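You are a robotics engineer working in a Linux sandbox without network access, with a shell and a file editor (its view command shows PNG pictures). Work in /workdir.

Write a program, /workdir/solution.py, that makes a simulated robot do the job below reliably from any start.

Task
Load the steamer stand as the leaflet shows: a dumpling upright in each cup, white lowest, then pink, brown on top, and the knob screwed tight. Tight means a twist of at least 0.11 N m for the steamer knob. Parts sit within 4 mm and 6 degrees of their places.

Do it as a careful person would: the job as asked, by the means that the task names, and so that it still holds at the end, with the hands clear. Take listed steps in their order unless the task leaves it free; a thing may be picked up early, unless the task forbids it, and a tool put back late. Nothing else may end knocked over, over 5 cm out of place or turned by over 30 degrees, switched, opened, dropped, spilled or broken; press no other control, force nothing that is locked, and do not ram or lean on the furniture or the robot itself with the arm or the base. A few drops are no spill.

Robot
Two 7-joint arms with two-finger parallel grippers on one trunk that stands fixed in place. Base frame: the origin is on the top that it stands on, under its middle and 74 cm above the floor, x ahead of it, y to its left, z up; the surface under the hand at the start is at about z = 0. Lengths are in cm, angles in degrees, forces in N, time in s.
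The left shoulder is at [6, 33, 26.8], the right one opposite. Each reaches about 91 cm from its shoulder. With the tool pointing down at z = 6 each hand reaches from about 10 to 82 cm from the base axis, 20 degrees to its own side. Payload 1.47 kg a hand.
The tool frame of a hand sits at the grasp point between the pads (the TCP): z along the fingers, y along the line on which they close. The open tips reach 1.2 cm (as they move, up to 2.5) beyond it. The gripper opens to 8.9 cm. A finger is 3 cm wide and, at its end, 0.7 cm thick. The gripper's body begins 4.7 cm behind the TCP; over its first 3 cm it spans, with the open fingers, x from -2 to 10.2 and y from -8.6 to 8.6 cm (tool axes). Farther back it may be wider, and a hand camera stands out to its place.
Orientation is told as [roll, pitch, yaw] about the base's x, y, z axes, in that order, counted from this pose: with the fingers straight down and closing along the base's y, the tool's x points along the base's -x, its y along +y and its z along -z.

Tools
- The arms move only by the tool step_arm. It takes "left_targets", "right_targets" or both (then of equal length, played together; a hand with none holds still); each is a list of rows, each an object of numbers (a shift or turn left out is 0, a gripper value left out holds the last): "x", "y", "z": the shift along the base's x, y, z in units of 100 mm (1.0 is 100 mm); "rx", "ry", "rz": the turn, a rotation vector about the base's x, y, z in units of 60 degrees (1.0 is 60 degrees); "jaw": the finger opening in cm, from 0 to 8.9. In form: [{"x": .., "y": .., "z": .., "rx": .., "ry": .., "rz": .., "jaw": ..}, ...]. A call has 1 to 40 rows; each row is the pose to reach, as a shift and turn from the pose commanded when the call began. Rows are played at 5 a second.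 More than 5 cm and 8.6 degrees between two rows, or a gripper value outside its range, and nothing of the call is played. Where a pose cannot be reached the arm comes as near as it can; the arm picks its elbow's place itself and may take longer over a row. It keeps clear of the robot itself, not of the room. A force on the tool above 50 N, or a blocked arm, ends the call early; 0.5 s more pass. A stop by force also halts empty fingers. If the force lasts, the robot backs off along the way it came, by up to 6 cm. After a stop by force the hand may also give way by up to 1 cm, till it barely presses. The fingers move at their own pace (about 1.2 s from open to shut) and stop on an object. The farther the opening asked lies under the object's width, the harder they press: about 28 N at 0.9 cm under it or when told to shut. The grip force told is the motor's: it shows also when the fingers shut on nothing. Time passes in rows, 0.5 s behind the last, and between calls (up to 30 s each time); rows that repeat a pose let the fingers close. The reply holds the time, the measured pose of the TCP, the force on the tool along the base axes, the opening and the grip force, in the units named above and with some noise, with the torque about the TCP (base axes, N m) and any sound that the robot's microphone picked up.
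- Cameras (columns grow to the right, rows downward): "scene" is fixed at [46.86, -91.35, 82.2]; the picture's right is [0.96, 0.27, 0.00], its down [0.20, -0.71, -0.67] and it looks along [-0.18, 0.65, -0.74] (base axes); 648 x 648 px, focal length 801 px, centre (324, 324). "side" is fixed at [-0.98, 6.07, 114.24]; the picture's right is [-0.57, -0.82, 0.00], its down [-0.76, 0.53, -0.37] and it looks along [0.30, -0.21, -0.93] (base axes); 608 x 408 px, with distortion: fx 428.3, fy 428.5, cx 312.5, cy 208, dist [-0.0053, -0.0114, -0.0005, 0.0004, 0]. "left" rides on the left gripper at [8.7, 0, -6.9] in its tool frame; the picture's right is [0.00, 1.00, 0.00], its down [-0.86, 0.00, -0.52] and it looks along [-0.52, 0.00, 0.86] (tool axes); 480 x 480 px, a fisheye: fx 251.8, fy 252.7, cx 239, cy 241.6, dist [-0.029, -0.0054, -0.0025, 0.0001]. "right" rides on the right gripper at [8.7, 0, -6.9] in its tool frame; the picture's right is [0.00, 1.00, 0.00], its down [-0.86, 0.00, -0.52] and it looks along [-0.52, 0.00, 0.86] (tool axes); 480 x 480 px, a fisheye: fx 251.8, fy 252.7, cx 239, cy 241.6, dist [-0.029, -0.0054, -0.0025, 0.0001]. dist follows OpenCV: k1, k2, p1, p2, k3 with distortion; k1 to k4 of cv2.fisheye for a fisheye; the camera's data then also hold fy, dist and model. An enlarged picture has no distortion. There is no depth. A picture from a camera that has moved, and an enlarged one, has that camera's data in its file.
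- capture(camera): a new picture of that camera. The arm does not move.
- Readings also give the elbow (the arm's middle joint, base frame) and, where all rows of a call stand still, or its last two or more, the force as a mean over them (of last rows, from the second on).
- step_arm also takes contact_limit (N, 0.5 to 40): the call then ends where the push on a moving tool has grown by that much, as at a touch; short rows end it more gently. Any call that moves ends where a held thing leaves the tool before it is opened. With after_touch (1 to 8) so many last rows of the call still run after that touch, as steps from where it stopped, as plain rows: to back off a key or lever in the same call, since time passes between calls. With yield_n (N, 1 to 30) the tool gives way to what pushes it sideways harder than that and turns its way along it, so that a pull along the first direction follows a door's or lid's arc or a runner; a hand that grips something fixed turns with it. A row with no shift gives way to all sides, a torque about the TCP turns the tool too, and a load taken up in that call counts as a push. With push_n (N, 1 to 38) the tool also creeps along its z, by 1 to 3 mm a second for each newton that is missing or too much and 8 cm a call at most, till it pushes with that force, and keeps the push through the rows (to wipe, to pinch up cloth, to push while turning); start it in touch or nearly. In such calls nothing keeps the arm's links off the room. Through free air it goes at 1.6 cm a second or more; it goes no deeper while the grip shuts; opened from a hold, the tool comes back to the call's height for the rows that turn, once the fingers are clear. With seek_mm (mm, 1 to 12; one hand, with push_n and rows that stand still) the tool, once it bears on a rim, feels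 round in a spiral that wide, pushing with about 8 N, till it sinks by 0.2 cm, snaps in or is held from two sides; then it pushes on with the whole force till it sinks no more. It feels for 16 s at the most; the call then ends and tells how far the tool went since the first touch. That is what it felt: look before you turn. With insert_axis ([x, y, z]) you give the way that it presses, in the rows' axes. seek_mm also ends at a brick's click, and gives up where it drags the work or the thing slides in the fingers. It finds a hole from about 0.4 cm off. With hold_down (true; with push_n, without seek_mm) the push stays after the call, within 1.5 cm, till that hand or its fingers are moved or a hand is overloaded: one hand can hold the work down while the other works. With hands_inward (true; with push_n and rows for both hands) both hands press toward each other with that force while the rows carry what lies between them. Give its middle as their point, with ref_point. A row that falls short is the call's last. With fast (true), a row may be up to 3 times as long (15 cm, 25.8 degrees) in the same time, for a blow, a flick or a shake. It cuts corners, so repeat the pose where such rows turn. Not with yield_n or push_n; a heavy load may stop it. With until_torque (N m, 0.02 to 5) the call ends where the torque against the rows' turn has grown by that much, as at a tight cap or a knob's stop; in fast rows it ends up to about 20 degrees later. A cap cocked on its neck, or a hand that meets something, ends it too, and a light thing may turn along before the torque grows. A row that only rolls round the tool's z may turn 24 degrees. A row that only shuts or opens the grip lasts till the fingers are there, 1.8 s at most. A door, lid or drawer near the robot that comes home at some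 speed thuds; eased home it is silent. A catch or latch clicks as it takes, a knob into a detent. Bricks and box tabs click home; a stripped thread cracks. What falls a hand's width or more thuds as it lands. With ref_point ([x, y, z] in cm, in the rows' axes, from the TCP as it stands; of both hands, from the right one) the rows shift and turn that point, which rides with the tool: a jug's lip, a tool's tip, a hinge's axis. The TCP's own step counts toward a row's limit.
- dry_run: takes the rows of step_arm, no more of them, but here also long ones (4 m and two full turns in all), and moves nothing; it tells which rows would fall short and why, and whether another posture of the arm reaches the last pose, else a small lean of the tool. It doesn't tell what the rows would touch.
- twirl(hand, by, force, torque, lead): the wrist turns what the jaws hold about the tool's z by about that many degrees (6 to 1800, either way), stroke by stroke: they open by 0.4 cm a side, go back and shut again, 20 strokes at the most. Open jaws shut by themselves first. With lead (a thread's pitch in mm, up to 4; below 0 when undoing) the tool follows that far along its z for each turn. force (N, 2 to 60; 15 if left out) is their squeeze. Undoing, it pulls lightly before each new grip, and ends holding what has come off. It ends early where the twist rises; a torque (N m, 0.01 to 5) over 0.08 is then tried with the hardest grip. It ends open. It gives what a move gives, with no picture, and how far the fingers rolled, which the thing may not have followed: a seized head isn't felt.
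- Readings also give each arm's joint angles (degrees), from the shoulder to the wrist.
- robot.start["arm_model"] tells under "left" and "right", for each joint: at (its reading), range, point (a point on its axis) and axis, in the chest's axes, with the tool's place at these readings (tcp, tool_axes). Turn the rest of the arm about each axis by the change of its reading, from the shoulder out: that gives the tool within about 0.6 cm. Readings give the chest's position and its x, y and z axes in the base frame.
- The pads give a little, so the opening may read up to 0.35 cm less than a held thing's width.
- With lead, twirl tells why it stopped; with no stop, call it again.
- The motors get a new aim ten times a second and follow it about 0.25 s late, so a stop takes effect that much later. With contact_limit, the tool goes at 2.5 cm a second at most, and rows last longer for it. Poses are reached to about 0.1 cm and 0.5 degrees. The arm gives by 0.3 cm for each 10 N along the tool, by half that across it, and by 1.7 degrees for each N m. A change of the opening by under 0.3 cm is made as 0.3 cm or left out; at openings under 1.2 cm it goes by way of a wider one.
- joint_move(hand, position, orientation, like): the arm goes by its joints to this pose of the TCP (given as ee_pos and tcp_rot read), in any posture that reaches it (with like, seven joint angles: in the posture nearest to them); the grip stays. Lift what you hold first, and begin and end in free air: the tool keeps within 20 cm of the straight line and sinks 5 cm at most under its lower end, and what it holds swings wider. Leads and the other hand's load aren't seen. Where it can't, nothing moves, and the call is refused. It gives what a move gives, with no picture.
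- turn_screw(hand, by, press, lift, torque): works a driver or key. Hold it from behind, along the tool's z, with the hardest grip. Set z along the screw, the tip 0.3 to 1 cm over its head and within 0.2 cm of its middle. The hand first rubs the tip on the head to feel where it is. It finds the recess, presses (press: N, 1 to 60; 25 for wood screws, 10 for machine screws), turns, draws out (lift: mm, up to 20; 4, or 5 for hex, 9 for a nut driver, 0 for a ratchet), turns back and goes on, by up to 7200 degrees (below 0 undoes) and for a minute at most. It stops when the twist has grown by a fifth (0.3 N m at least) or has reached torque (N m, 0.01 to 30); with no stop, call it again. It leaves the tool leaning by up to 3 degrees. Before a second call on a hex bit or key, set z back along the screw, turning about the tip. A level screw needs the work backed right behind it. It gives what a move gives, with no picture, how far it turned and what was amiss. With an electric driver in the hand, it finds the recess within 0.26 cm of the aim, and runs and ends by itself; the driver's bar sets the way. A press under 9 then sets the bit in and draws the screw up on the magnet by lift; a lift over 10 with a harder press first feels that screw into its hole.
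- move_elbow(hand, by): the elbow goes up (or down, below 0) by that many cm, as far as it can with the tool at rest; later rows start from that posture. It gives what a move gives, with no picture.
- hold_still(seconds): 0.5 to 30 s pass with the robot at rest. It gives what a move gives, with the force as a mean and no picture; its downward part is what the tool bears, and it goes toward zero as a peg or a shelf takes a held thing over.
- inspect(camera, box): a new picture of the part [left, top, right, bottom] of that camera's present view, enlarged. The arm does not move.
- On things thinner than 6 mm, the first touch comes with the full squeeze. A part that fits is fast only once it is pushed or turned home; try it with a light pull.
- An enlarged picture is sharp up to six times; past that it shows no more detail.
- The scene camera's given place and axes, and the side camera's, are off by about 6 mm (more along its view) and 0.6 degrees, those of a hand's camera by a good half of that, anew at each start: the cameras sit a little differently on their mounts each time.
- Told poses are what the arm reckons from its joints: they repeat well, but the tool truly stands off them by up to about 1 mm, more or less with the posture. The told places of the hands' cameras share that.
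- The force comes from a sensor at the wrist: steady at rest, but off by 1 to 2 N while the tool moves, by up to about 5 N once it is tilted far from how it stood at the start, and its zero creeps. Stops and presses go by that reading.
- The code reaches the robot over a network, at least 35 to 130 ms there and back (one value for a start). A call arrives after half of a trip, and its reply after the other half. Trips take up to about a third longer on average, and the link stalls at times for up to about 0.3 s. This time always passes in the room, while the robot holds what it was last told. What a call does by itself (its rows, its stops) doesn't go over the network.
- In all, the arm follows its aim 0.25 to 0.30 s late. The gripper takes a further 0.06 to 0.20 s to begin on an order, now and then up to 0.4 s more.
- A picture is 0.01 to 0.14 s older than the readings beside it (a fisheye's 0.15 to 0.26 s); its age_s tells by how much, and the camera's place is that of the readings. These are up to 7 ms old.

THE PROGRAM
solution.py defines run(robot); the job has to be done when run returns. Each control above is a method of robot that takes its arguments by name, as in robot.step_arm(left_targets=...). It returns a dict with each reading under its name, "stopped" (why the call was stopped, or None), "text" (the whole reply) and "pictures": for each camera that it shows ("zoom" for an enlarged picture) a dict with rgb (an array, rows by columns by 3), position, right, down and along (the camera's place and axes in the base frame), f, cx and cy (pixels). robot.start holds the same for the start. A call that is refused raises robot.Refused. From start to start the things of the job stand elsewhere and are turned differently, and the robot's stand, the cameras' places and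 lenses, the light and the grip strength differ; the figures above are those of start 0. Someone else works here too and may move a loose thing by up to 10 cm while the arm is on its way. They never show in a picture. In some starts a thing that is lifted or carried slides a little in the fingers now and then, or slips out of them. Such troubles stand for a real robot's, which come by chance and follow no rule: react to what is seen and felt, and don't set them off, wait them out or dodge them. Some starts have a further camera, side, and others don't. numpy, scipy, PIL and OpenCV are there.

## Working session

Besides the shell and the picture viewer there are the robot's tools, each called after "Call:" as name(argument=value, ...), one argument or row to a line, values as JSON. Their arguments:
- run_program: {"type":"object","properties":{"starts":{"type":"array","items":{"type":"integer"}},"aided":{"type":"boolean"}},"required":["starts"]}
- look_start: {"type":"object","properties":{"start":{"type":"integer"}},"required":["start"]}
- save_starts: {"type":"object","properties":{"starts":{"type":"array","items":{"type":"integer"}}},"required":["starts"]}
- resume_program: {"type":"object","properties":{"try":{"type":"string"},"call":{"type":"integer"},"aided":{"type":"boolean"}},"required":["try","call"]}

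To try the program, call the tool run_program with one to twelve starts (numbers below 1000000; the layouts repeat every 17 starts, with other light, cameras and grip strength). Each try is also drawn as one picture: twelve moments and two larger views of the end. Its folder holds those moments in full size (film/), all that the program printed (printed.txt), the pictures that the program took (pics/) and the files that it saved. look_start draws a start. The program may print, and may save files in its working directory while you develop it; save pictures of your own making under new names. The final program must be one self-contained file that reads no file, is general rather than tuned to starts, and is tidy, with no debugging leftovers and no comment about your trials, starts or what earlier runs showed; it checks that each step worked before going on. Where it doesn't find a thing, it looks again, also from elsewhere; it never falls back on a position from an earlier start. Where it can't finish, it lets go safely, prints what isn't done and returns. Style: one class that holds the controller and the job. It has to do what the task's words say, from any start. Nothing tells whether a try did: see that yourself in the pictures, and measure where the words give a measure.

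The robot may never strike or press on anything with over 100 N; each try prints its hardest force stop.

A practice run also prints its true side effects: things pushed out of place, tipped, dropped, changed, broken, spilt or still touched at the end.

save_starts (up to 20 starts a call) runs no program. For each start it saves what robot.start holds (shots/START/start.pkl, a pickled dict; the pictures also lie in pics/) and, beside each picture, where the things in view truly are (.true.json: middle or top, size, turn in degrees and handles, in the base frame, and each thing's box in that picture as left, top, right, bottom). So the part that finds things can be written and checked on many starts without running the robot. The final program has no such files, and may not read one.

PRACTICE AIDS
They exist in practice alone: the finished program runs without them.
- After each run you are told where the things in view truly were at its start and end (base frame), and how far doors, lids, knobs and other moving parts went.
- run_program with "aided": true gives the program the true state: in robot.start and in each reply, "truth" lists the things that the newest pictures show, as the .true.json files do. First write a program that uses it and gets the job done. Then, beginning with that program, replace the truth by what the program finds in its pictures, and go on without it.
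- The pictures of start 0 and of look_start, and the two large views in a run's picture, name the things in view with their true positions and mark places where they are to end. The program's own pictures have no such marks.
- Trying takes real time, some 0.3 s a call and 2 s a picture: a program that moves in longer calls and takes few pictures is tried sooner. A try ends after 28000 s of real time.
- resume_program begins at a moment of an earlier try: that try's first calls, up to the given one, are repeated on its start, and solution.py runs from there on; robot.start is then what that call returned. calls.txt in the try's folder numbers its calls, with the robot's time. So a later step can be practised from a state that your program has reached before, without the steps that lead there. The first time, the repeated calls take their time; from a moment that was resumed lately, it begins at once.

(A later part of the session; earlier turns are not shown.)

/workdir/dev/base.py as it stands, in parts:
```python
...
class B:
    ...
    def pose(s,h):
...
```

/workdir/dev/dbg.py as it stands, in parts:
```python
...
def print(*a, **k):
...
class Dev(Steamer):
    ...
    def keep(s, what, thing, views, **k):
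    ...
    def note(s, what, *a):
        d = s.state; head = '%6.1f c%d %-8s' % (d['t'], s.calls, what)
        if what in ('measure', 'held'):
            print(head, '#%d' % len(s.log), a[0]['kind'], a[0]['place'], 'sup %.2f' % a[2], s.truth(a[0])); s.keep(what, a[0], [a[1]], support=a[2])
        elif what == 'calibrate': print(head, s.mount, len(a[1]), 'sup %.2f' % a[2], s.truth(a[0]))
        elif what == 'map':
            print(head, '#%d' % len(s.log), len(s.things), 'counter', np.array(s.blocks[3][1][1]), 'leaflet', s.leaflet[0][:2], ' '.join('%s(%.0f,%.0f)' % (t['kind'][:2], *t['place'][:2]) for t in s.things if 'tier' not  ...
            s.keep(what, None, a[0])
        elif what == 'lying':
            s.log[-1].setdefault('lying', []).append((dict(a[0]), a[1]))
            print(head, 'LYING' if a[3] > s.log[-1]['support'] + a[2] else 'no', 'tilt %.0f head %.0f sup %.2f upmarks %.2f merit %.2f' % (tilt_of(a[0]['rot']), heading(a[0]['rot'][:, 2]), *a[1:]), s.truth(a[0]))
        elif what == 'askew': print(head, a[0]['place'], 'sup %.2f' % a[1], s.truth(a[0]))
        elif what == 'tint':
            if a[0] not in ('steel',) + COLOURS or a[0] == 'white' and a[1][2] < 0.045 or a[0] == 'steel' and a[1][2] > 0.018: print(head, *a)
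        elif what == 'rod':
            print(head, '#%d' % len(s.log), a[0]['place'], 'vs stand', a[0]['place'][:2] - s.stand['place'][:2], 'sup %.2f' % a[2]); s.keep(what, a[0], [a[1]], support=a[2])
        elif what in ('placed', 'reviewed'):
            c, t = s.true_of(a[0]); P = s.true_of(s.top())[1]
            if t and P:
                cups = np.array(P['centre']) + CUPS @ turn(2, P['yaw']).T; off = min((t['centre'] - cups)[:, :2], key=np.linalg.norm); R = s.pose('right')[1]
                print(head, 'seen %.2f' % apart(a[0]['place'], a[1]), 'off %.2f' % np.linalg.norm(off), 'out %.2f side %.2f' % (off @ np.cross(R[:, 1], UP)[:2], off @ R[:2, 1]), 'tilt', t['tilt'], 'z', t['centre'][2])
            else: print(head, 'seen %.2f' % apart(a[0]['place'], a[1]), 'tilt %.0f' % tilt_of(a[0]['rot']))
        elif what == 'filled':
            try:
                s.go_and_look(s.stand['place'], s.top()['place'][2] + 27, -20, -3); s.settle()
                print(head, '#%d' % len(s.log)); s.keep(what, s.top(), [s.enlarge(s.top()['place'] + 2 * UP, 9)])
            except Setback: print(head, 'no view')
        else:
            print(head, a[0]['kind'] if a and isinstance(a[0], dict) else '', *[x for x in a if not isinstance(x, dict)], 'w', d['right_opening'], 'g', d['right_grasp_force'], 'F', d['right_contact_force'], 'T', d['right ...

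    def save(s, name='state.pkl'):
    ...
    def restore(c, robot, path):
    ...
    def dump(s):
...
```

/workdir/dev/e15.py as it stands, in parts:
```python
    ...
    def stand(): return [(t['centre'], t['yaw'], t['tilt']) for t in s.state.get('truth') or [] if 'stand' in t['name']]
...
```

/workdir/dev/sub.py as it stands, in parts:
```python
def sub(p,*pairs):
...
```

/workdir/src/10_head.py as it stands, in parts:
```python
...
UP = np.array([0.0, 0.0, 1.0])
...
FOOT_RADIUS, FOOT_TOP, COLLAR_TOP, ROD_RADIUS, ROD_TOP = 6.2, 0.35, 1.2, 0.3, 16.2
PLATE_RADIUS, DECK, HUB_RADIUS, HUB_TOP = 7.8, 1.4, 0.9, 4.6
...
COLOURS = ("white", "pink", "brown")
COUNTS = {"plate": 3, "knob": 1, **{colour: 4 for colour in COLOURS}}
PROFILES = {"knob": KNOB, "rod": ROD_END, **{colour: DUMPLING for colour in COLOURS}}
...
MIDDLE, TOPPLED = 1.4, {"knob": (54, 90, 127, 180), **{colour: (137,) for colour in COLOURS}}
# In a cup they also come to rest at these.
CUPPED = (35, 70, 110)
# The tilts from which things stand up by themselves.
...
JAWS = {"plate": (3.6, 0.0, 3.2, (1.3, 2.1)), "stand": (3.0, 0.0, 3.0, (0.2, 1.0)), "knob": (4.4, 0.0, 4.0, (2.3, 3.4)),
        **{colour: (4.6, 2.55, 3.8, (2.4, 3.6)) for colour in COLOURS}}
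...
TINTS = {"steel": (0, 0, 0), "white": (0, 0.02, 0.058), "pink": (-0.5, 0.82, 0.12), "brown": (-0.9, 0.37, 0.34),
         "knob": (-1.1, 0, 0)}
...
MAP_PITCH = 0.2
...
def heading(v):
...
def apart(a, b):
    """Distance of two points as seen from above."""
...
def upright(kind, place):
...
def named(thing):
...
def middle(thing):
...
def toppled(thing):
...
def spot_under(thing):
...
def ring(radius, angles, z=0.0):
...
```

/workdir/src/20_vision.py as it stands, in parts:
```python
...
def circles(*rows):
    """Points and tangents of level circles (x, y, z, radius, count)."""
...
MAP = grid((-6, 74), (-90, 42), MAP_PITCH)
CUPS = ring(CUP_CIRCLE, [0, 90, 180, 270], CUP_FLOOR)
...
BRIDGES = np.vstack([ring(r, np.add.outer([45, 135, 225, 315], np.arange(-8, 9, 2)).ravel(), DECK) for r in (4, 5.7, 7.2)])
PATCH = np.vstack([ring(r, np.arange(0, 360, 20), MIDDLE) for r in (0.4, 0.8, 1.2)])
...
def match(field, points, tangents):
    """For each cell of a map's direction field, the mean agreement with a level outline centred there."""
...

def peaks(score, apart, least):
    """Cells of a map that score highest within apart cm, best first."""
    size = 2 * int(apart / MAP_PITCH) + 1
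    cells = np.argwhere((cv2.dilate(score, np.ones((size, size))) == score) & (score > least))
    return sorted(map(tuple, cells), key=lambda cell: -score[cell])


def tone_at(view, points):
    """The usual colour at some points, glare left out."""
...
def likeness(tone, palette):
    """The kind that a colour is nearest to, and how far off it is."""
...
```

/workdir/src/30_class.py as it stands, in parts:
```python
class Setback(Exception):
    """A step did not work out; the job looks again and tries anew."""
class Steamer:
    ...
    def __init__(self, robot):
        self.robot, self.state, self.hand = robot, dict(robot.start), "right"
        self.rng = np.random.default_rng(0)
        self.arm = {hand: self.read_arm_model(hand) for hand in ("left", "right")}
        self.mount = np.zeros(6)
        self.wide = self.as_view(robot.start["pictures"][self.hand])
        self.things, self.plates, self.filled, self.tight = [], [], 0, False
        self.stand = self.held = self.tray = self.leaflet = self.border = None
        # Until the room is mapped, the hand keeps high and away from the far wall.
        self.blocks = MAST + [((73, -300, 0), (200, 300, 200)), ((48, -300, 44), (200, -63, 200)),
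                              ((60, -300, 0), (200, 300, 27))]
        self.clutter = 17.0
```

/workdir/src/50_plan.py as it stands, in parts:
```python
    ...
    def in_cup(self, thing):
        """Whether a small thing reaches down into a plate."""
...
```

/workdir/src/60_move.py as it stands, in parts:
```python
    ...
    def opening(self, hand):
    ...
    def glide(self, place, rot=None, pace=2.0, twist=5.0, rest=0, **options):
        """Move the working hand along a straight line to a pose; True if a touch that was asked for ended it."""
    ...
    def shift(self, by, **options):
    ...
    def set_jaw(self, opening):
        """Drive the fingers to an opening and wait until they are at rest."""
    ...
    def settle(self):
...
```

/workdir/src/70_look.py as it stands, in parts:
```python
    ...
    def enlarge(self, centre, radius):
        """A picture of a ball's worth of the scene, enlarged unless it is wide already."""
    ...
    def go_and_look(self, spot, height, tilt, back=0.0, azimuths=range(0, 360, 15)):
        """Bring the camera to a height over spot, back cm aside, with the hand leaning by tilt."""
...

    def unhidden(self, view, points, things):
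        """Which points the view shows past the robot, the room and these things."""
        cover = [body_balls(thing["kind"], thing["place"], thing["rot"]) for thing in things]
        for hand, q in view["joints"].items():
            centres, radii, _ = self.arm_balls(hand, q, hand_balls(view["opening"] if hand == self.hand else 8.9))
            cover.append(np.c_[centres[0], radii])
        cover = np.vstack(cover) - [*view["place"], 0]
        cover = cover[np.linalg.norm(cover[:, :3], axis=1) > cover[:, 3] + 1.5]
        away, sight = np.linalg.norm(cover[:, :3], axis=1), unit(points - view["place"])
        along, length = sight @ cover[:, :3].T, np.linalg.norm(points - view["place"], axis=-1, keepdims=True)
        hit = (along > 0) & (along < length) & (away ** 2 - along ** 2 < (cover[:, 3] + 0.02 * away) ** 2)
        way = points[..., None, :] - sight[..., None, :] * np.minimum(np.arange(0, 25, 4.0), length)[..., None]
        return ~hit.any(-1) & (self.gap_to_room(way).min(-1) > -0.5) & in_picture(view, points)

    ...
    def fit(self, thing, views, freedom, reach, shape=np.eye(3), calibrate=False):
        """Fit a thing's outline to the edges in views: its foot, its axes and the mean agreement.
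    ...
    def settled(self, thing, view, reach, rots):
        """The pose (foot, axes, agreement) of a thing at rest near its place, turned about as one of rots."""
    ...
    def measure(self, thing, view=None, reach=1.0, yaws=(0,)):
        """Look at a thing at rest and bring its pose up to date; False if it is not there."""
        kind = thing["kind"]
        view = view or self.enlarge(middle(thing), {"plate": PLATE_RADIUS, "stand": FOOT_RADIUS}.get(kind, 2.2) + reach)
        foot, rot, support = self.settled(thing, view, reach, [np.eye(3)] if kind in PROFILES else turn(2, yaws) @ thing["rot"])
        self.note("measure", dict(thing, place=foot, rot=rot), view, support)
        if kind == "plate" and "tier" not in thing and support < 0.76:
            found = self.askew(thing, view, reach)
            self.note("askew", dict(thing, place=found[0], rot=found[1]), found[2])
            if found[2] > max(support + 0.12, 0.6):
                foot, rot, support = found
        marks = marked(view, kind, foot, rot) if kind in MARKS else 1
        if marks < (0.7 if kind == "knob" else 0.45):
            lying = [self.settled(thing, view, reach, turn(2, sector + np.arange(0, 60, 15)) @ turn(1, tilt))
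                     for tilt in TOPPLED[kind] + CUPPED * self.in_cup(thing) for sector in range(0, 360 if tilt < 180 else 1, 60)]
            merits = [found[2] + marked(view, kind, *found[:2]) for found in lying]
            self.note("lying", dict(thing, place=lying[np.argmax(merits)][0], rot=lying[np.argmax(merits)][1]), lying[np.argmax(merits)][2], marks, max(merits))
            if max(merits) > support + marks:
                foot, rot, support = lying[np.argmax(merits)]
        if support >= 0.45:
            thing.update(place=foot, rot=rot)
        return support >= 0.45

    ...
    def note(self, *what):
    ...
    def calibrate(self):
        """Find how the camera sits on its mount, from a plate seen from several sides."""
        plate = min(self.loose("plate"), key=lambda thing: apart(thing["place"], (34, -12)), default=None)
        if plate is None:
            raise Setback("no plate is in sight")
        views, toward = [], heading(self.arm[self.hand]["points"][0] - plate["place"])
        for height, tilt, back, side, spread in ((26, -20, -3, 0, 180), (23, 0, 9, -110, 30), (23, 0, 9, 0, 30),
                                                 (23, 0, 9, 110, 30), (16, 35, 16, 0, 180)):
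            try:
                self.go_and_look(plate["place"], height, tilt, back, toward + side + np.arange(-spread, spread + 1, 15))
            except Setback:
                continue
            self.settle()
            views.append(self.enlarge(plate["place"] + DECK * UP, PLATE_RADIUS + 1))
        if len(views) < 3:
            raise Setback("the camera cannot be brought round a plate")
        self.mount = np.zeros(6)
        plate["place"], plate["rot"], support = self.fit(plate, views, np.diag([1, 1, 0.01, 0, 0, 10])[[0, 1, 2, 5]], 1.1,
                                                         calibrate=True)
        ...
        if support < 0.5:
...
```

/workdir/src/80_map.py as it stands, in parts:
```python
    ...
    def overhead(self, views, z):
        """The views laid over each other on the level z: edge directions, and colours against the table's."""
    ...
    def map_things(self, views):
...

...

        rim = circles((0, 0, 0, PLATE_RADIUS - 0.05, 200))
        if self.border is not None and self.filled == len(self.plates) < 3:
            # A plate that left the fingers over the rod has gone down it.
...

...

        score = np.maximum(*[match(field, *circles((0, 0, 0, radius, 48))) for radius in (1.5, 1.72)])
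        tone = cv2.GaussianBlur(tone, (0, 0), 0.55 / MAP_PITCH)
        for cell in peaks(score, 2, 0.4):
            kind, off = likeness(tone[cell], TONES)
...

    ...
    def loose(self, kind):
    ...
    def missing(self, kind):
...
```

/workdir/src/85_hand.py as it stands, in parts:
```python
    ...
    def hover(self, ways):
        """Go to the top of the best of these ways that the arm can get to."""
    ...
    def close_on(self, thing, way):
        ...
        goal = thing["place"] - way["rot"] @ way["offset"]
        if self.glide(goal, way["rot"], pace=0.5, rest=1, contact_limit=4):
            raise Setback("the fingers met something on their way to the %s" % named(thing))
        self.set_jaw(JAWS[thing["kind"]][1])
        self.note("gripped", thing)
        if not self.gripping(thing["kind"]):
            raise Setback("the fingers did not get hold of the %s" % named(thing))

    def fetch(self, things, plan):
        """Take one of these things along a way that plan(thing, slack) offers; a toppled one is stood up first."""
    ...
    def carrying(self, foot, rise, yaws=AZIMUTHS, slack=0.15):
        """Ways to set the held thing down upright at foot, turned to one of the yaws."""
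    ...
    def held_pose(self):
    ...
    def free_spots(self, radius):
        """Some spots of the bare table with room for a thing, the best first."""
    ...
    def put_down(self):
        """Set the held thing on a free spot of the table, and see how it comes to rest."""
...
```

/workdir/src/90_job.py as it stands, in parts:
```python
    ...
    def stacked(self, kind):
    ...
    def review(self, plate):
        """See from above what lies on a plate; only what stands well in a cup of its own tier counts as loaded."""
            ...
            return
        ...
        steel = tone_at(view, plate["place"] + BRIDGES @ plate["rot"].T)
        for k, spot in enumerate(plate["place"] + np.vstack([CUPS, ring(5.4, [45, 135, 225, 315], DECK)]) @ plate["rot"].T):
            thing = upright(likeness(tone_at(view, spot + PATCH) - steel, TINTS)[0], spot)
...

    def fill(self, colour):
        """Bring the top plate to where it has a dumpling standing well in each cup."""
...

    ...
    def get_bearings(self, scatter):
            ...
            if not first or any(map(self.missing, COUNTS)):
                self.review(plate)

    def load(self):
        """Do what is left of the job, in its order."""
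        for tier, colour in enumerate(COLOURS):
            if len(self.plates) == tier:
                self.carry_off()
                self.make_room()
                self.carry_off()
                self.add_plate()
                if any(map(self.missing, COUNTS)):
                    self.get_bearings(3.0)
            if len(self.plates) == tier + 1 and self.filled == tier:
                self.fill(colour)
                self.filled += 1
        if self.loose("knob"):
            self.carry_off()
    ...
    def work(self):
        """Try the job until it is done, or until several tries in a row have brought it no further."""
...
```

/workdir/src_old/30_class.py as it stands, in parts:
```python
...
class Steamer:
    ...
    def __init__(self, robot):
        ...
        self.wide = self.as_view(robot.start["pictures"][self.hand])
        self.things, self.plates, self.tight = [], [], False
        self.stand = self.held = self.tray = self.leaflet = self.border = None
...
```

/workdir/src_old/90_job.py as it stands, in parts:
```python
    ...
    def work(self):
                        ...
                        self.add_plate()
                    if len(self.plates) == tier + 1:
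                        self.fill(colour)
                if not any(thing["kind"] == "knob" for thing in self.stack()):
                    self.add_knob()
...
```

View /tmp/v.png

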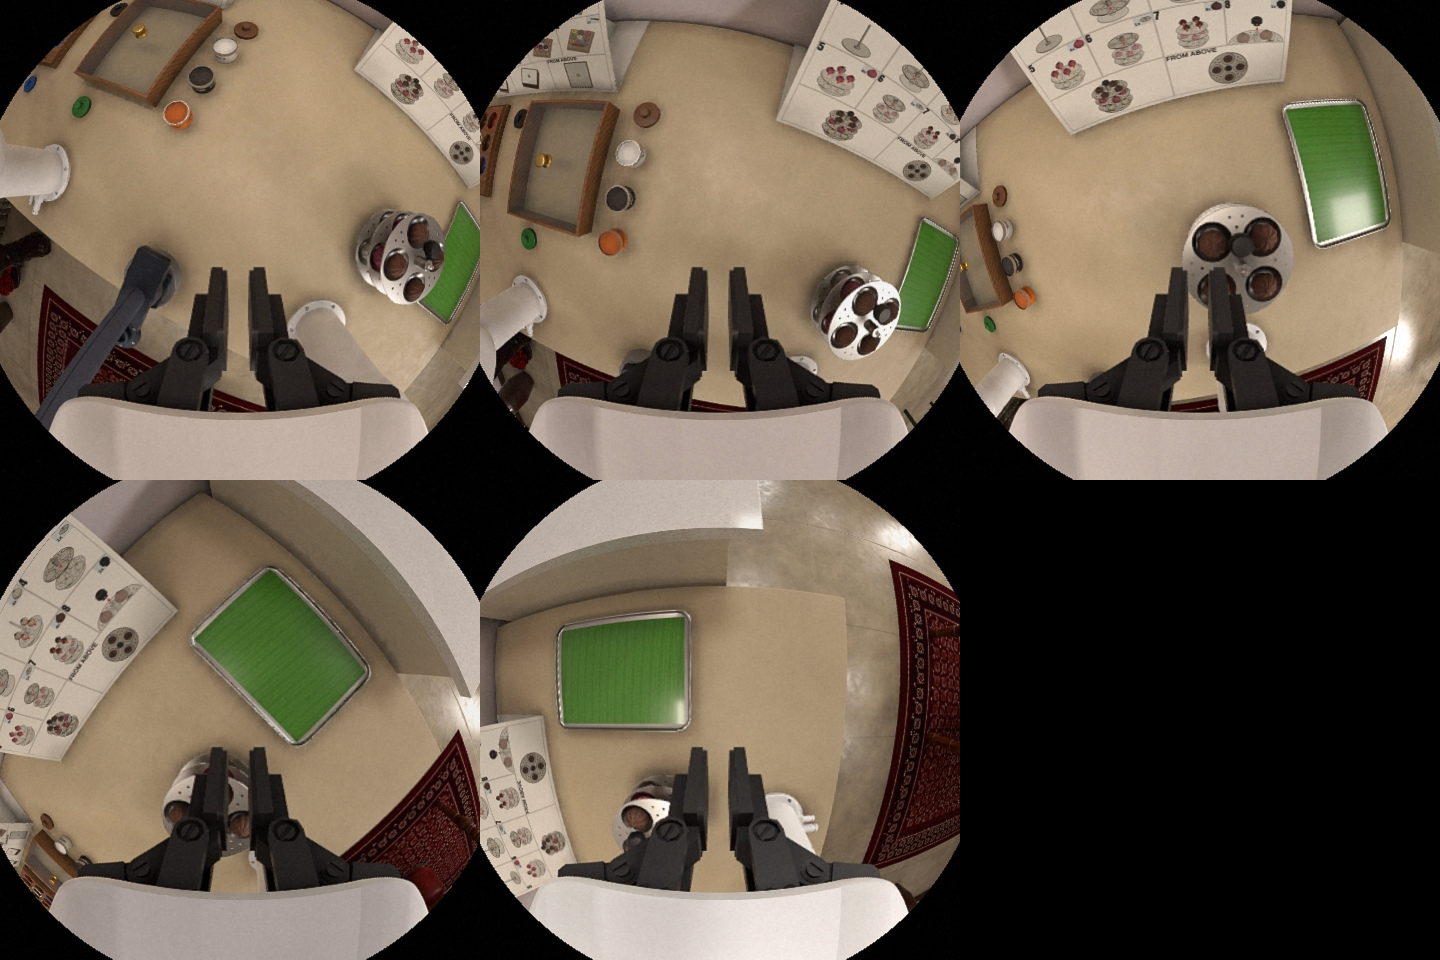

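```bash
cd /workdir; sed -n 325,356p runs/041_start50/log.txt | cut -c1-150; ls runs/041_start50; sed -n 1,135p src/50_plan.py; cat dev/e19.py
```

```text
1034.3 c770 reviewed seen 0.18 off 0.21 out -0.01 side 0.21 tilt 0 z 12.3
1034.3 c770 measure  #187 brown [ 24.3  -32.41  10.66] sup 0.86 est-true [-0.   -0.01 -0.04] tilt 0/0
1034.3 c770 reviewed seen 0.03 off 0.04 out 0.01 side 0.04 tilt 0 z 12.3
1034.3 c770 measure  #188 brown [ 23.19 -38.92  10.66] sup 0.82 est-true [-0.01  0.08 -0.04] tilt 0/0
1034.3 c770 reviewed seen 0.10 off 0.10 out -0.01 side 0.10 tilt 0 z 12.3
1034.3 c770 measure  #189 brown [ 29.74 -39.99  10.66] sup 0.84 est-true [ 0.04  0.01 -0.04] tilt 0/0
1034.3 c770 reviewed seen 0.10 off 0.16 out 0.04 side 0.16 tilt 0 z 12.3
1034.3 c770 tint     steel [-0.22  0.01  0.02]
1041.5 c775 measure  #190 knob [ 47.59 -45.68   0.  ] sup 0.98 tilt 0
1043.4 c777 measure  #191 knob [ 47.57 -45.68   0.  ] sup 0.96 tilt 0
1048.3 c780 gripped  knob w 2.96 g 28.3 F [-0.3, 0.1, -0.6] T [-0.02, -0.06, 0.0]
1052.0 c783 held     #192 knob [ 47.62 -45.71   7.  ] sup 0.98 tilt 1
INJECT drop knob [ 29.86 -37.08  18.94] stand [ 27.07 -36.24   0.  ]
Setback: injected.
1072.3 c802 map      #193 16 counter -79.89999999999982 leaflet [ 54.8 -55. ] st(27,-36)
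1077.0 c805 measure  #194 plate [ 27.05 -36.24  10.38] sup 0.92 est-true [-0.05 -0.04 -0.02] tilt 0/0 dyaw -0
1077.0 c805 measure  #195 brown [ 30.69 -33.49  10.66] sup 0.79 est-true [-0.01  0.01 -0.04] tilt 0/0
1077.0 c805 lying    no tilt 141 head -29 sup 0.82 upmarks 0.24 merit 0.82 est-true [ 0.16 -0.14 -0.16] tilt 141/0
1077.0 c805 reviewed seen 0.17 off 0.21 out -0.01 side 0.21 tilt 0 z 12.3
1077.0 c805 measure  #196 brown [ 24.32 -32.44  10.66] sup 0.86 est-true [ 0.02 -0.04 -0.04] tilt 0/0
1077.0 c805 reviewed seen 0.02 off 0.04 out 0.01 side 0.04 tilt 0 z 12.3
1077.0 c805 measure  #197 brown [ 23.18 -38.93  10.66] sup 0.83 est-true [-0.02  0.07 -0.04] tilt 0/0
1077.0 c805 reviewed seen 0.09 off 0.10 out -0.01 side 0.10 tilt 0 z 12.3
1077.0 c805 measure  #198 brown [ 29.75 -40.33  10.66] sup 0.79 est-true [-0.05 -0.03 -0.04] tilt 0/0
1077.0 c805 reviewed seen 0.28 off 0.30 out -0.27 side 0.14 tilt 0 z 12.3
1077.0 c805 tint     white [-0.19  0.01  0.03]
SAVED state805.pkl t 1077.0 call 805
1084.4 c810 measure  #199 plate [ 27.09 -36.24  10.43] sup 0.87 est-true [-0.01 -0.04  0.03] tilt 0/0 dyaw -0
1084.4 c811 measure  #200 knob [ 27.19 -36.25  15.52] sup 0.30 tilt 0
Setback: the knob is not on the rod.
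1098.4 c825 map      #201 16 counter -79.89999999999982 leaflet [ 54.8 -55. ] st(27,-36)
1102.8 c828 measure  #202 plate [ 27.08 -36.26  10.38] sup 0.92 est-true [-0.02 -0.06 -0.02] tilt 0/0 dyaw -0
calls.txt
film.png
log.pkl
log.txt
printed.txt
solution.py
state115.pkl
state185.pkl
state230.pkl
state28.pkl
state283.pkl
state328.pkl
state70.pkl
state805.pkl
state828.pkl
state851.pkl
state874.pkl
state897.pkl
state920.pkl
    # ------------------------------------------------------------------ keeping clear

    def posts(self, skip):
        """What stands on the table, as upright cylinders (x, y, radius, top)."""
        rows = [(0.0, 0.0, 5.5, 8.0)]
        for thing in self.things:
            if any(thing is other for other in (*skip, self.held)):
                continue
            x, y, z = thing["place"]
            if thing["kind"] == "plate":
                rows += [(x, y, PLATE_RADIUS, z + DECK + PLATE_RADIUS * np.hypot(*thing["rot"][:2, 2])),
                         (*(thing["place"] + HUB_TOP * thing["rot"][:, 2])[:2], HUB_RADIUS, z + HUB_TOP)]
            elif thing["kind"] == "stand":
                rows += [(x, y, FOOT_RADIUS, 0.6), (x, y, ROD_RADIUS, ROD_TOP)]
            elif toppled(thing):
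                rows.append((*middle(thing)[:2], 2.0, middle(thing)[2] + 1.9))
            else:
                height, radius = PROFILES[thing["kind"]].max(0)
                rows.append((x, y, radius, z + height))
        return np.array(rows)

    def gap_to_room(self, p):
        """Distance of points from the furniture, the leaflet and the robot's mast."""
        gap = np.full(p.shape[:-1], 99.0)
        for low, high in self.blocks:
            out = np.maximum(np.asarray(low) - p, p - np.asarray(high))
            gap = np.minimum(gap, np.linalg.norm(np.maximum(out, 0), axis=-1) + np.minimum(out.max(-1), 0))
        if self.leaflet is None:
            return gap
        corner, axes = self.leaflet
        x, y, z = np.moveaxis((p - corner) @ axes, -1, 0)
        face = np.maximum((z * LEAFLET_RISE[0] - x * LEAFLET_RISE[2]) / np.linalg.norm(LEAFLET_RISE), z - LEAFLET_RISE[2])
        return np.minimum(gap, outside(np.maximum(-y, y - LEAFLET_WIDTH), face) - 0.5)

    def gap_to_pedestal(self, p):
        """Distance of points from the base of the working arm."""
        x, y, z = np.moveaxis(p[..., None, :] - self.arm[self.hand]["points"][0] * [1, 1, 0], -1, 0)
        ahead, radius, bottom, top = PEDESTAL.T
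        return outside(np.hypot(x - ahead, y) - radius, np.maximum(bottom - z, z - top)).min(-1)

    def gap_to_all(self, p, skip=()):
        return np.minimum(np.minimum(self.gap_to_things(p, skip), self.gap_to_room(p)), self.gap_to_pedestal(p))

    def elbow_room(self, spots, skip=()):
        """How far spots on the table lie from everything, as seen from above."""
        return np.minimum(self.gap_to_all(spots + 0.5 * UP, skip), self.gap_to_pedestal(spots + 5 * UP))

    def gap_to_things(self, p, skip=()):
        """Distance of points from the loose things and the tray's rim."""
        gap = np.full(p.shape[:-1], 99.0)
        low = p[..., 2] < ROD_TOP + 9
        x, y, z = p[low].T
        posts = self.posts(skip)
        side = np.hypot(x[:, None] - posts[:, 0], y[:, None] - posts[:, 1]) - posts[:, 2]
        above = z[:, None] - posts[:, 3]
        if self.tray is not None:
            side = np.c_[side, abs(self.outside_tray(p[low]) + TRAY_RIM[0] / 2) - TRAY_RIM[0] / 2]
            above = np.c_[above, z - TRAY_RIM[1]]
        gap[low] = outside(side, above).min(1)
        return gap

    def in_cup(self, thing):
        """Whether a small thing reaches down into a plate."""
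        return bool(thing["kind"] in PROFILES and self.gap_to_things(spot_under(thing)[None] + 0.3 * UP, [thing])[0] < -0.5)

    def outside_tray(self, p):
        centre, axes = self.tray
        out = abs((p - centre) @ axes)[..., :2] - TRAY_HALF + TRAY_CORNER
        return np.linalg.norm(np.maximum(out, 0), axis=-1) + np.minimum(out.max(-1), 0) - TRAY_CORNER

    def arm_balls(self, hand, q, tool):
        """Centres (postures, balls, 3), radii and links of the arm with the tool's balls."""
        axes, origin = self.frames(hand, q)
        link = np.r_[self.arm[hand]["link"], np.full(len(tool), 8)]
        local = np.vstack([self.arm[hand]["balls"], tool])
        return np.einsum("nbij,bj->nbi", axes[:, link], local[:, :3]) + origin[:, link], local[:, 3], link

    def arm_gap(self, hand, q, tool):
        """Spare room of the arm's links from the room, and of links and tool from the robot itself."""
        p, r, link = self.arm_balls(hand, q, tool)

        def between(a, ra, b, rb):
            square = (a ** 2).sum(2)[:, :, None] + (b ** 2).sum(2)[:, None] - 2 * a @ b.transpose(0, 2, 1)
            return (np.sqrt(np.maximum(square, 0)) - ra[:, None] - rb).min((1, 2))

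        limbs = (link >= 2) & (link < 8)
        near = np.minimum(np.minimum(self.gap_to_room(p[:, limbs]), self.gap_to_things(p[:, limbs])), p[:, limbs, 2] - 4)
        gaps = [(near - r[limbs]).min(1) - 1.5]
        for a, b in (((0, 1, 2), (5, 6, 7)), ((0,), (3, 4)), ((1, 2, 3, 4), (8,))):
            a, b = np.isin(link, a), np.isin(link, b)
            gaps.append(between(p[:, a], r[a], p[:, b], r[b]) - 0.5)
        wrist, camera = link == 5, (link == 8) & (np.r_[np.zeros(len(r) - len(tool)), tool[:, 0]] > 7)
        gaps.append(between(p[:, wrist], r[wrist], p[:, camera], r[camera]) - 0.5)
        other = "left" if hand == "right" else "right"
        po, ro, _ = self.arm_balls(other, self.joints(other), hand_balls(8.9))
        big, mine = ro > 1.1, (link >= 2) & (r > 0.85)
        gaps.append(between(p[:, mine], r[mine], po[:, big], ro[big]) - 3.0)
        return np.min(gaps, 0)

    # ------------------------------------------------------------------ planning

    def stations(self, foot, offset, rots, rise, opening, kind, skip=(), slack=0.15):
        """Ways to bring the hand down from rise (a vector) until its point offset lies at foot, best first.

        Each way holds its cost, the tool's axes (one of rots) and the postures at its two ends.
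        """
        hand, places = self.hand, foot - rots @ offset
        tool = hand_balls(opening)
        p = tool[:, :3] @ rots.transpose(0, 2, 1) + places[:, None]
        aloft = (p[..., 2] - 1.3 * tool[:, 3]).min(1) > self.on_ground(foot)[2]
        p = p[:, None] + np.array([0, 0.15, 0.35, 0.65, 1])[:, None, None] * rise
        snug = (self.gap_to_all(p, skip) - tool[:, 3]).min((1, 2))
        usable = np.flatnonzero(aloft & (snug > slack))
        index, q = self.postures(hand, places[usable], rots[usable])
        if not len(q):
            return []
        index = usable[index]
        tool = np.vstack([tool, body_balls(kind, offset, rots[0].T)])
        cost = self.awkwardness(hand, q) + crowding(self.arm_gap(hand, q, tool[tool[:, 3] > 0.85]), 2.5)
        best = [k for i in usable for k in np.flatnonzero(index == i)[np.argsort(cost[index == i])[:4]] if cost[k] < 9]
        if not best:
            return []
        trail, tracks = self.follow(hand, q[best], rise, 5)
        flat = trail.reshape(-1, 7)
        cost = (self.awkwardness(hand, flat) + crowding(self.arm_gap(hand, flat, tool), 2.5)
                + 99 * (self.joint_room(hand, flat) < 0)).reshape(len(best), -1).max(1)
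        cost += 2 * crowding(snug[index[best]] - slack, 1.4) + 99 * ~tracks + abs(np.diff(trail, axis=1)).max((1, 2)) / 40
        return [dict(cost=cost[k], rot=rots[index[best[k]]], low=trail[k, 0], q=trail[k, -1], offset=offset, rise=rise)
                for k in np.argsort(cost) if cost[k] < 12]

    def travel_gap(self, hand, q, lean=180):
        """Spare room of arm, hand and load on their way over the table; the load may lean so far."""
        tool = hand_balls(self.opening(hand))
        tool = np.vstack([tool[tool[:, 3] > 0.75], [[0, s * (self.opening(hand) / 2 + 0.3), 1.2, 1.7] for s in (-1, 1)]])
        place, rot = self.tool_at(hand, q)


class Job(Dev):
    def swing(s, hand, start, goal):
        k = s.held and hand == 'right' and (s.held['kind'] if s.held['kind'] in ('plate', 'knob') else 'dump')
        if k and BUDGET[k] and tilt_of(s.held_pose()[1]) < 60 and DICE.random() < CHANCE[k]:
            BUDGET[k] -= 1
            Dev.swing(s, hand, start, start + DICE.uniform(0.2, 0.97) * (goal - start))
            print('INJECT drop', s.held['kind'], s.held_pose()[0], 'stand', s.stand['place'])
            s.set_jaw(s.opening('right') + 1.3); s.set_jaw(JAWS[s.held['kind']][1])
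            raise Setback('injected')
        Dev.swing(s, hand, start, goal)
    def review(s, plate):
        if BUDGET['skew'] and plate is s.top() and plate['tier'] == 1 and len(s.stacked('pink')) == 4:
            BUDGET['skew'] = 0; R = s.plates[0]['rot']; s.plates[0]['rot'] = turn(2, 7) @ R; print('INJECT skew'); s.true_up(); s.plates[0]['rot'] = R; print('INJECT back'); s.true_up()
        Dev.review(s, plate)
    def get_bearings(s, scatter):
        global DICE
        Dev.get_bearings(s, scatter); s.save('state%d.pkl' % s.calls)
        DICE = DICE or np.random.default_rng(int(abs(s.stand['place'][0] * 1000)))
DICE = None
BUDGET, CHANCE = dict(plate=2, knob=1, dump=3, skew=1), dict(plate=0.35, knob=0.6, dump=0.15)
def run(robot):
    s = Job(robot)
    try: s.work()
    finally: s.dump()
```

```bash
cd /workdir; cp -r src /tmp/src_0745; python - <<'E'
exec(open('dev/sub.py').read())
sub('src/10_head.py','# In a cup they also come to rest at these.\nCUPPED = (35, 70, 110)','# In a cup, or on other things, they also come to rest at these.\nWEDGED = (35, 70, 110)')
sub('src/70_look.py','''            lying = [self.settled(''','''            tilts = TOPPLED[kind] + (WEDGED if self.in_cup(thing) or spot_under(thing)[2] > 1 else ())
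            lying = [self.settled(''','for tilt in TOPPLED[kind] + CUPPED * self.in_cup(thing) for','for tilt in tilts for')
sub('src/20_vision.py','def peaks(score','''def roundness(field):
    """For each cell of a map's direction field, how much it looks like the middle of a small thing."""
    return np.maximum(*[match(field, *circles((0, 0, 0, radius, 48))) for radius in (1.5, 1.72)])


def peaks(score''')
sub('src/80_map.py','''        score = np.maximum(*[match(field, *circles((0, 0, 0, radius, 48))) for radius in (1.5, 1.72)])
        tone = cv2.GaussianBlur(tone, (0, 0), 0.55 / MAP_PITCH)
''','''        score, tone = roundness(field), cv2.GaussianBlur(tone, (0, 0), 0.55 / MAP_PITCH)
''','if self.border is not None and self.filled == len(self.plates) < 3:','if self.border is not None and len(self.plates) < 3 and len(self.stack()) == 1 + 5 * len(self.plates):')
sub('src/30_class.py','self.things, self.plates, self.filled, self.tight = [], [], 0, False','self.things, self.plates, self.tight = [], [], False')
t=open('src/90_job.py').read()
a=t.index('        for k, spot in enumerate(plate["place"] + np.vstack'); b=t.index('    def fill(')
t=t[:a]+'''        for cup, seat in enumerate(plate["place"] + CUPS @ plate["rot"].T):
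            thing = self.recognise(seat, view, steel)
            if thing:
                self.things.append(thing)
                if tier is not None and thing["kind"] == COLOURS[tier] and not toppled(thing) and apart(thing["place"], seat) < 0.32:
                    thing.update(tier=tier, cup=cup)
                self.note("reviewed", thing, seat)

    def recognise(self, spot, view, steel):
        """The missing small thing, if any, that rests about at a spot over a plate of this colour."""
        thing = upright(likeness(tone_at(view, spot + PATCH) - steel, TINTS)[0], spot)
        self.note("tint", thing["kind"], tone_at(view, spot + PATCH) - steel)
        if (self.missing(thing["kind"]) and self.measure(thing, view, 0.9)
                and all(np.linalg.norm(middle(thing) - middle(other)) > 2.2 for other in self.things)):
            return thing
        return None

    def find_strays(self, plate):
        """Look from several sides for missing things that lie on a plate outside its cups, at any height."""
        views = self.look_round(plate, [(ROD_TOP + 19, -20, -3, 0, 180)] + [(ROD_TOP + 17, 0, 9, side, 45) for side in (-110, 0, 110)])
        levels = plate["place"][2] + np.arange(DECK + 0.8, HUB_TOP + 1.5, 0.4)
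        scores = np.dstack([roundness(self.overhead(views, z)[0]) for z in levels])
        steel = tone_at(views[0], plate["place"] + BRIDGES @ plate["rot"].T)
        self.note("strays", plate, views)
        for cell in peaks(scores.max(2), 2, 0.3):
            spot = MAP[cell] + (levels[scores[cell].argmax()] - MIDDLE) * UP
            thing = apart(spot, plate["place"]) < PLATE_RADIUS and self.recognise(spot, views[0], steel)
            if thing:
                thing["place"], thing["rot"], support = self.fit(thing, views, np.diag([0.5, 0.5, 0.5, 10, 10, 10]), 0.5)
                self.note("measure", thing, views[0], support)
                self.things += [thing] * bool(support > 0.55)

'''+t[b:]
open('src/90_job.py','w').write(t)
sub('src/70_look.py','''        views, toward = [], heading(self.arm[self.hand]["points"][0] - plate["place"])
        for height, tilt, back, side, spread in ((26, -20, -3, 0, 180), (23, 0, 9, -110, 30), (23, 0, 9, 0, 30),
                                                 (23, 0, 9, 110, 30), (16, 35, 16, 0, 180)):
            try:
                self.go_and_look(plate["place"], height, tilt, back, toward + side + np.arange(-spread, spread + 1, 15))
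            except Setback:
                continue
            self.settle()
            views.append(self.enlarge(plate["place"] + DECK * UP, PLATE_RADIUS + 1))
        if len(views) < 3:
            raise Setback("the camera cannot be brought round a plate")
''','''        views = self.look_round(plate, [(26, -20, -3, 0, 180), (23, 0, 9, -110, 30), (23, 0, 9, 0, 30), (23, 0, 9, 110, 30),
                                        (16, 35, 16, 0, 180)])
''','''    def unhidden(''','''    def look_round(self, plate, stations):
        """Pictures of a plate from stations (height, tilt, back, side, leeway); sides count from the arm's base."""
        views, toward = [], heading(self.arm[self.hand]["points"][0] - plate["place"])
        for height, tilt, back, side, leeway in stations:
            try:
                self.go_and_look(plate["place"], height, tilt, back, toward + side + np.arange(-leeway, leeway + 1, 15))
            except Setback:
                continue
            self.settle()
            views.append(self.enlarge(plate["place"] + DECK * UP, PLATE_RADIUS + 1))
        if len(views) < 3:
            raise Setback("the camera cannot be brought round a plate")
        return views

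    def unhidden(''')
sub('src/90_job.py','''                self.review(plate)

    def load''','''                self.review(plate)
        for plate in self.plates[-1:] + self.loose("plate"):
            if any(map(self.missing, PROFILES)):
                self.find_strays(plate)

    def uncover(self):
        """A plate that lies on other things may hide what is missing: set it on the free table and look again."""
        if any(map(propped, self.things)) and any(map(self.missing, COUNTS)) and self.free_spots(PLATE_RADIUS):
            self.fetch(list(filter(propped, self.things)), self.approaches)
            self.put_down()
            self.get_bearings(3.0)

    def load''','''        for tier, colour in enumerate(COLOURS):
            if len(self.plates) == tier:''','''        self.uncover()
        for tier, colour in enumerate(COLOURS):
            if len(self.plates) == tier:''','''            if len(self.plates) == tier + 1 and self.filled == tier:
                self.fill(colour)
                self.filled += 1
''','''            if len(self.plates) == tier + 1:
                self.fill(colour)
''')
sub('src/85_hand.py','''        if self.glide(goal, way["rot"], pace=0.5, rest=1, contact_limit=4):
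            raise Setback("the fingers met something on their way to the %s" % named(thing))
''','''        if self.glide(goal, way["rot"], pace=0.5, rest=1, contact_limit=4):
            if not toppled(thing) or np.linalg.norm(self.pose(self.hand)[0] - goal) > 0.6:
                raise Setback("the fingers met something on their way to the %s" % named(thing))
            self.shift(0.15 * UP)
''')
sub('dev/dbg.py',"        elif what == 'askew':","        elif what == 'strays': print(head, '#%d' % len(s.log), len(a[1])); s.keep(what, a[0], a[1])\n        elif what == 'askew':")
E
grep -n filled src/*; cat > dev/e23.py <<'E'


class Job(Dev):
    def drop(s, thing):
        s.fetch([thing], s.approaches); thing.pop('tier', 0); thing.pop('cup', 0)
        at = s.stand['place'] + ring(DICE.uniform(1.5, 6), DICE.uniform(0, 360), 15)
        s.hover(s.carrying(at, 4, slack=-0.5)); print('INJECT drop', thing['kind'], s.held_pose()[0], 'stand', s.stand['place'])
        s.set_jaw(s.opening('right') + 1.3); s.set_jaw(JAWS[thing['kind']][1]); raise Setback('injected')
    def add_knob(s):
        if PLAN:
            k = PLAN.pop(0); s.drop(s.loose('knob')[0] if k == 'knob' else s.stacked('brown')[DICE.integers(4)])
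        Dev.add_knob(s)
    def get_bearings(s, scatter):
        Dev.get_bearings(s, scatter); s.save('state%d.pkl' % s.calls)
    def stack(s):
        import sys
        return Dev.stack(s) + [0] * (20 - len(PLAN)) * (sys._getframe(1).f_code.co_name == 'work')
DICE, PLAN = np.random.default_rng(1), ['knob', 'brown', 'knob', 'brown', 'knob', 'brown']
def run(robot):
    s = Job.restore(robot, '/workdir/runs/041_start50/state805.pkl')
    try: s.work()
    finally: s.dump()
E
dev/build.sh dev/dbg.py dev/e23.py; sed -n 803,807p runs/041_start50/calls.txt | cut -c1-120; grep -n "restore" dev/e2*.py | head -3
```

```text
803 1075.9 s joint_move
804 1077.0 s hold_still
805 1077.1 s inspect
806 1080.6 s step_arm
807 1081.4 s step_arm
dev/e23.py:20:    s = Job.restore(robot, '/workdir/runs/041_start50/state805.pkl')
```

Call:
resume_program(
  try="041_start50",
  call=805,
  aided=true,
)

```text
start 50: the program ran to its end; ended at 1714 s after 441 calls; force stops 0; side effects: none; picture: runs/042_start50/film.png
truly, at the start (base frame, cm): steamer stand middle [27.5, -36.4, 8.1], turned -88.0 degrees; steamer plate middle [11.4, -16.6, 2.3], turned 10.0 degrees; white dumpling middle [16.4, -31.6, 1.6], turned 34.0 degrees; white dumpling middle [48.5, -61.9, 2.0], turned -59.0 degrees; white dumpling middle [9.0, -61.4, 1.6], turned -89.0 degrees; white dumpling middle [33.1, -62.7, 2.0], turned 177.0 degrees; steamer plate middle [43.6, -2.3, 2.3], turned -82.0 degrees; pink dumpling middle [17.9, -64.3, 1.6], turned 112.0 degrees; pink dumpling middle [30.4, -55.9, 2.0], turned 164.0 degrees; pink dumpling middle [36.1, -47.2, 1.6], turned -125.0 degrees; pink dumpling middle [31.5, -75.8, 1.6], turned -3.0 degrees; steamer plate middle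 [45.5, -22.2, 2.3], turned -50.0 degrees; brown dumpling middle [16.0, -45.3, 1.6], turned 177.0 degrees; brown dumpling middle [66.3, -59.8, 1.6], turned 46.0 degrees; brown dumpling middle [9.8, -44.3, 1.6], turned -141.0 degrees; brown dumpling middle [60.1, -69.4, 1.6], turned -63.0 degrees
truly, at the end (base frame, cm): steamer stand middle [25.8, -35.8, 8.1], turned -89.0 degrees; steamer plate middle [25.8, -35.8, 8.1], turned 33.0 degrees; white dumpling middle [28.5, -39.7, 3.1], turned 70.0 degrees; white dumpling middle [22.1, -38.4, 3.1], turned -36.0 degrees; white dumpling middle [23.3, -31.8, 3.1], turned 19.0 degrees; white dumpling middle [29.7, -33.2, 3.1], turned -140.0 degrees; steamer plate middle [25.7, -35.8, 12.7], turned -63.0 degrees; pink dumpling middle [21.9, -38.3, 7.7], turned 84.0 degrees; pink dumpling middle [23.3, -31.9, 7.7], turned -70.0 degrees; pink dumpling middle [29.8, -33.2, 7.7], turned -72.0 degrees; pink dumpling middle [28.4, -39.6, 7.7], turned -64.0 degrees; steamer plate middle [25.8, -35.8, 3.5], turned -146.0 degrees; brown dumpling middle [29.8, -33.5, 12.3], turned -150.0 degrees; brown dumpling middle [21.7, -37.9, 12.3], turned 141.0 degrees; brown dumpling middle [23.6, -31.6, 12.3], turned -90.0 degrees; brown dumpling middle [27.7, -40.0, 12.3], turned 119.0 degrees
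Setback: the fingers met something on their way to the knob.
Setback: injected.
Setback: the fingers met something on their way to the knob.
Setback: the fingers met something on their way to the knob.
Setback: the fingers met something on their way to the knob.
Setback: the fingers met something on their way to the knob.
Setback: the fingers met something on their way to the knob.
Setback: the fingers met something on their way to the knob.
Not done: the knob.
```

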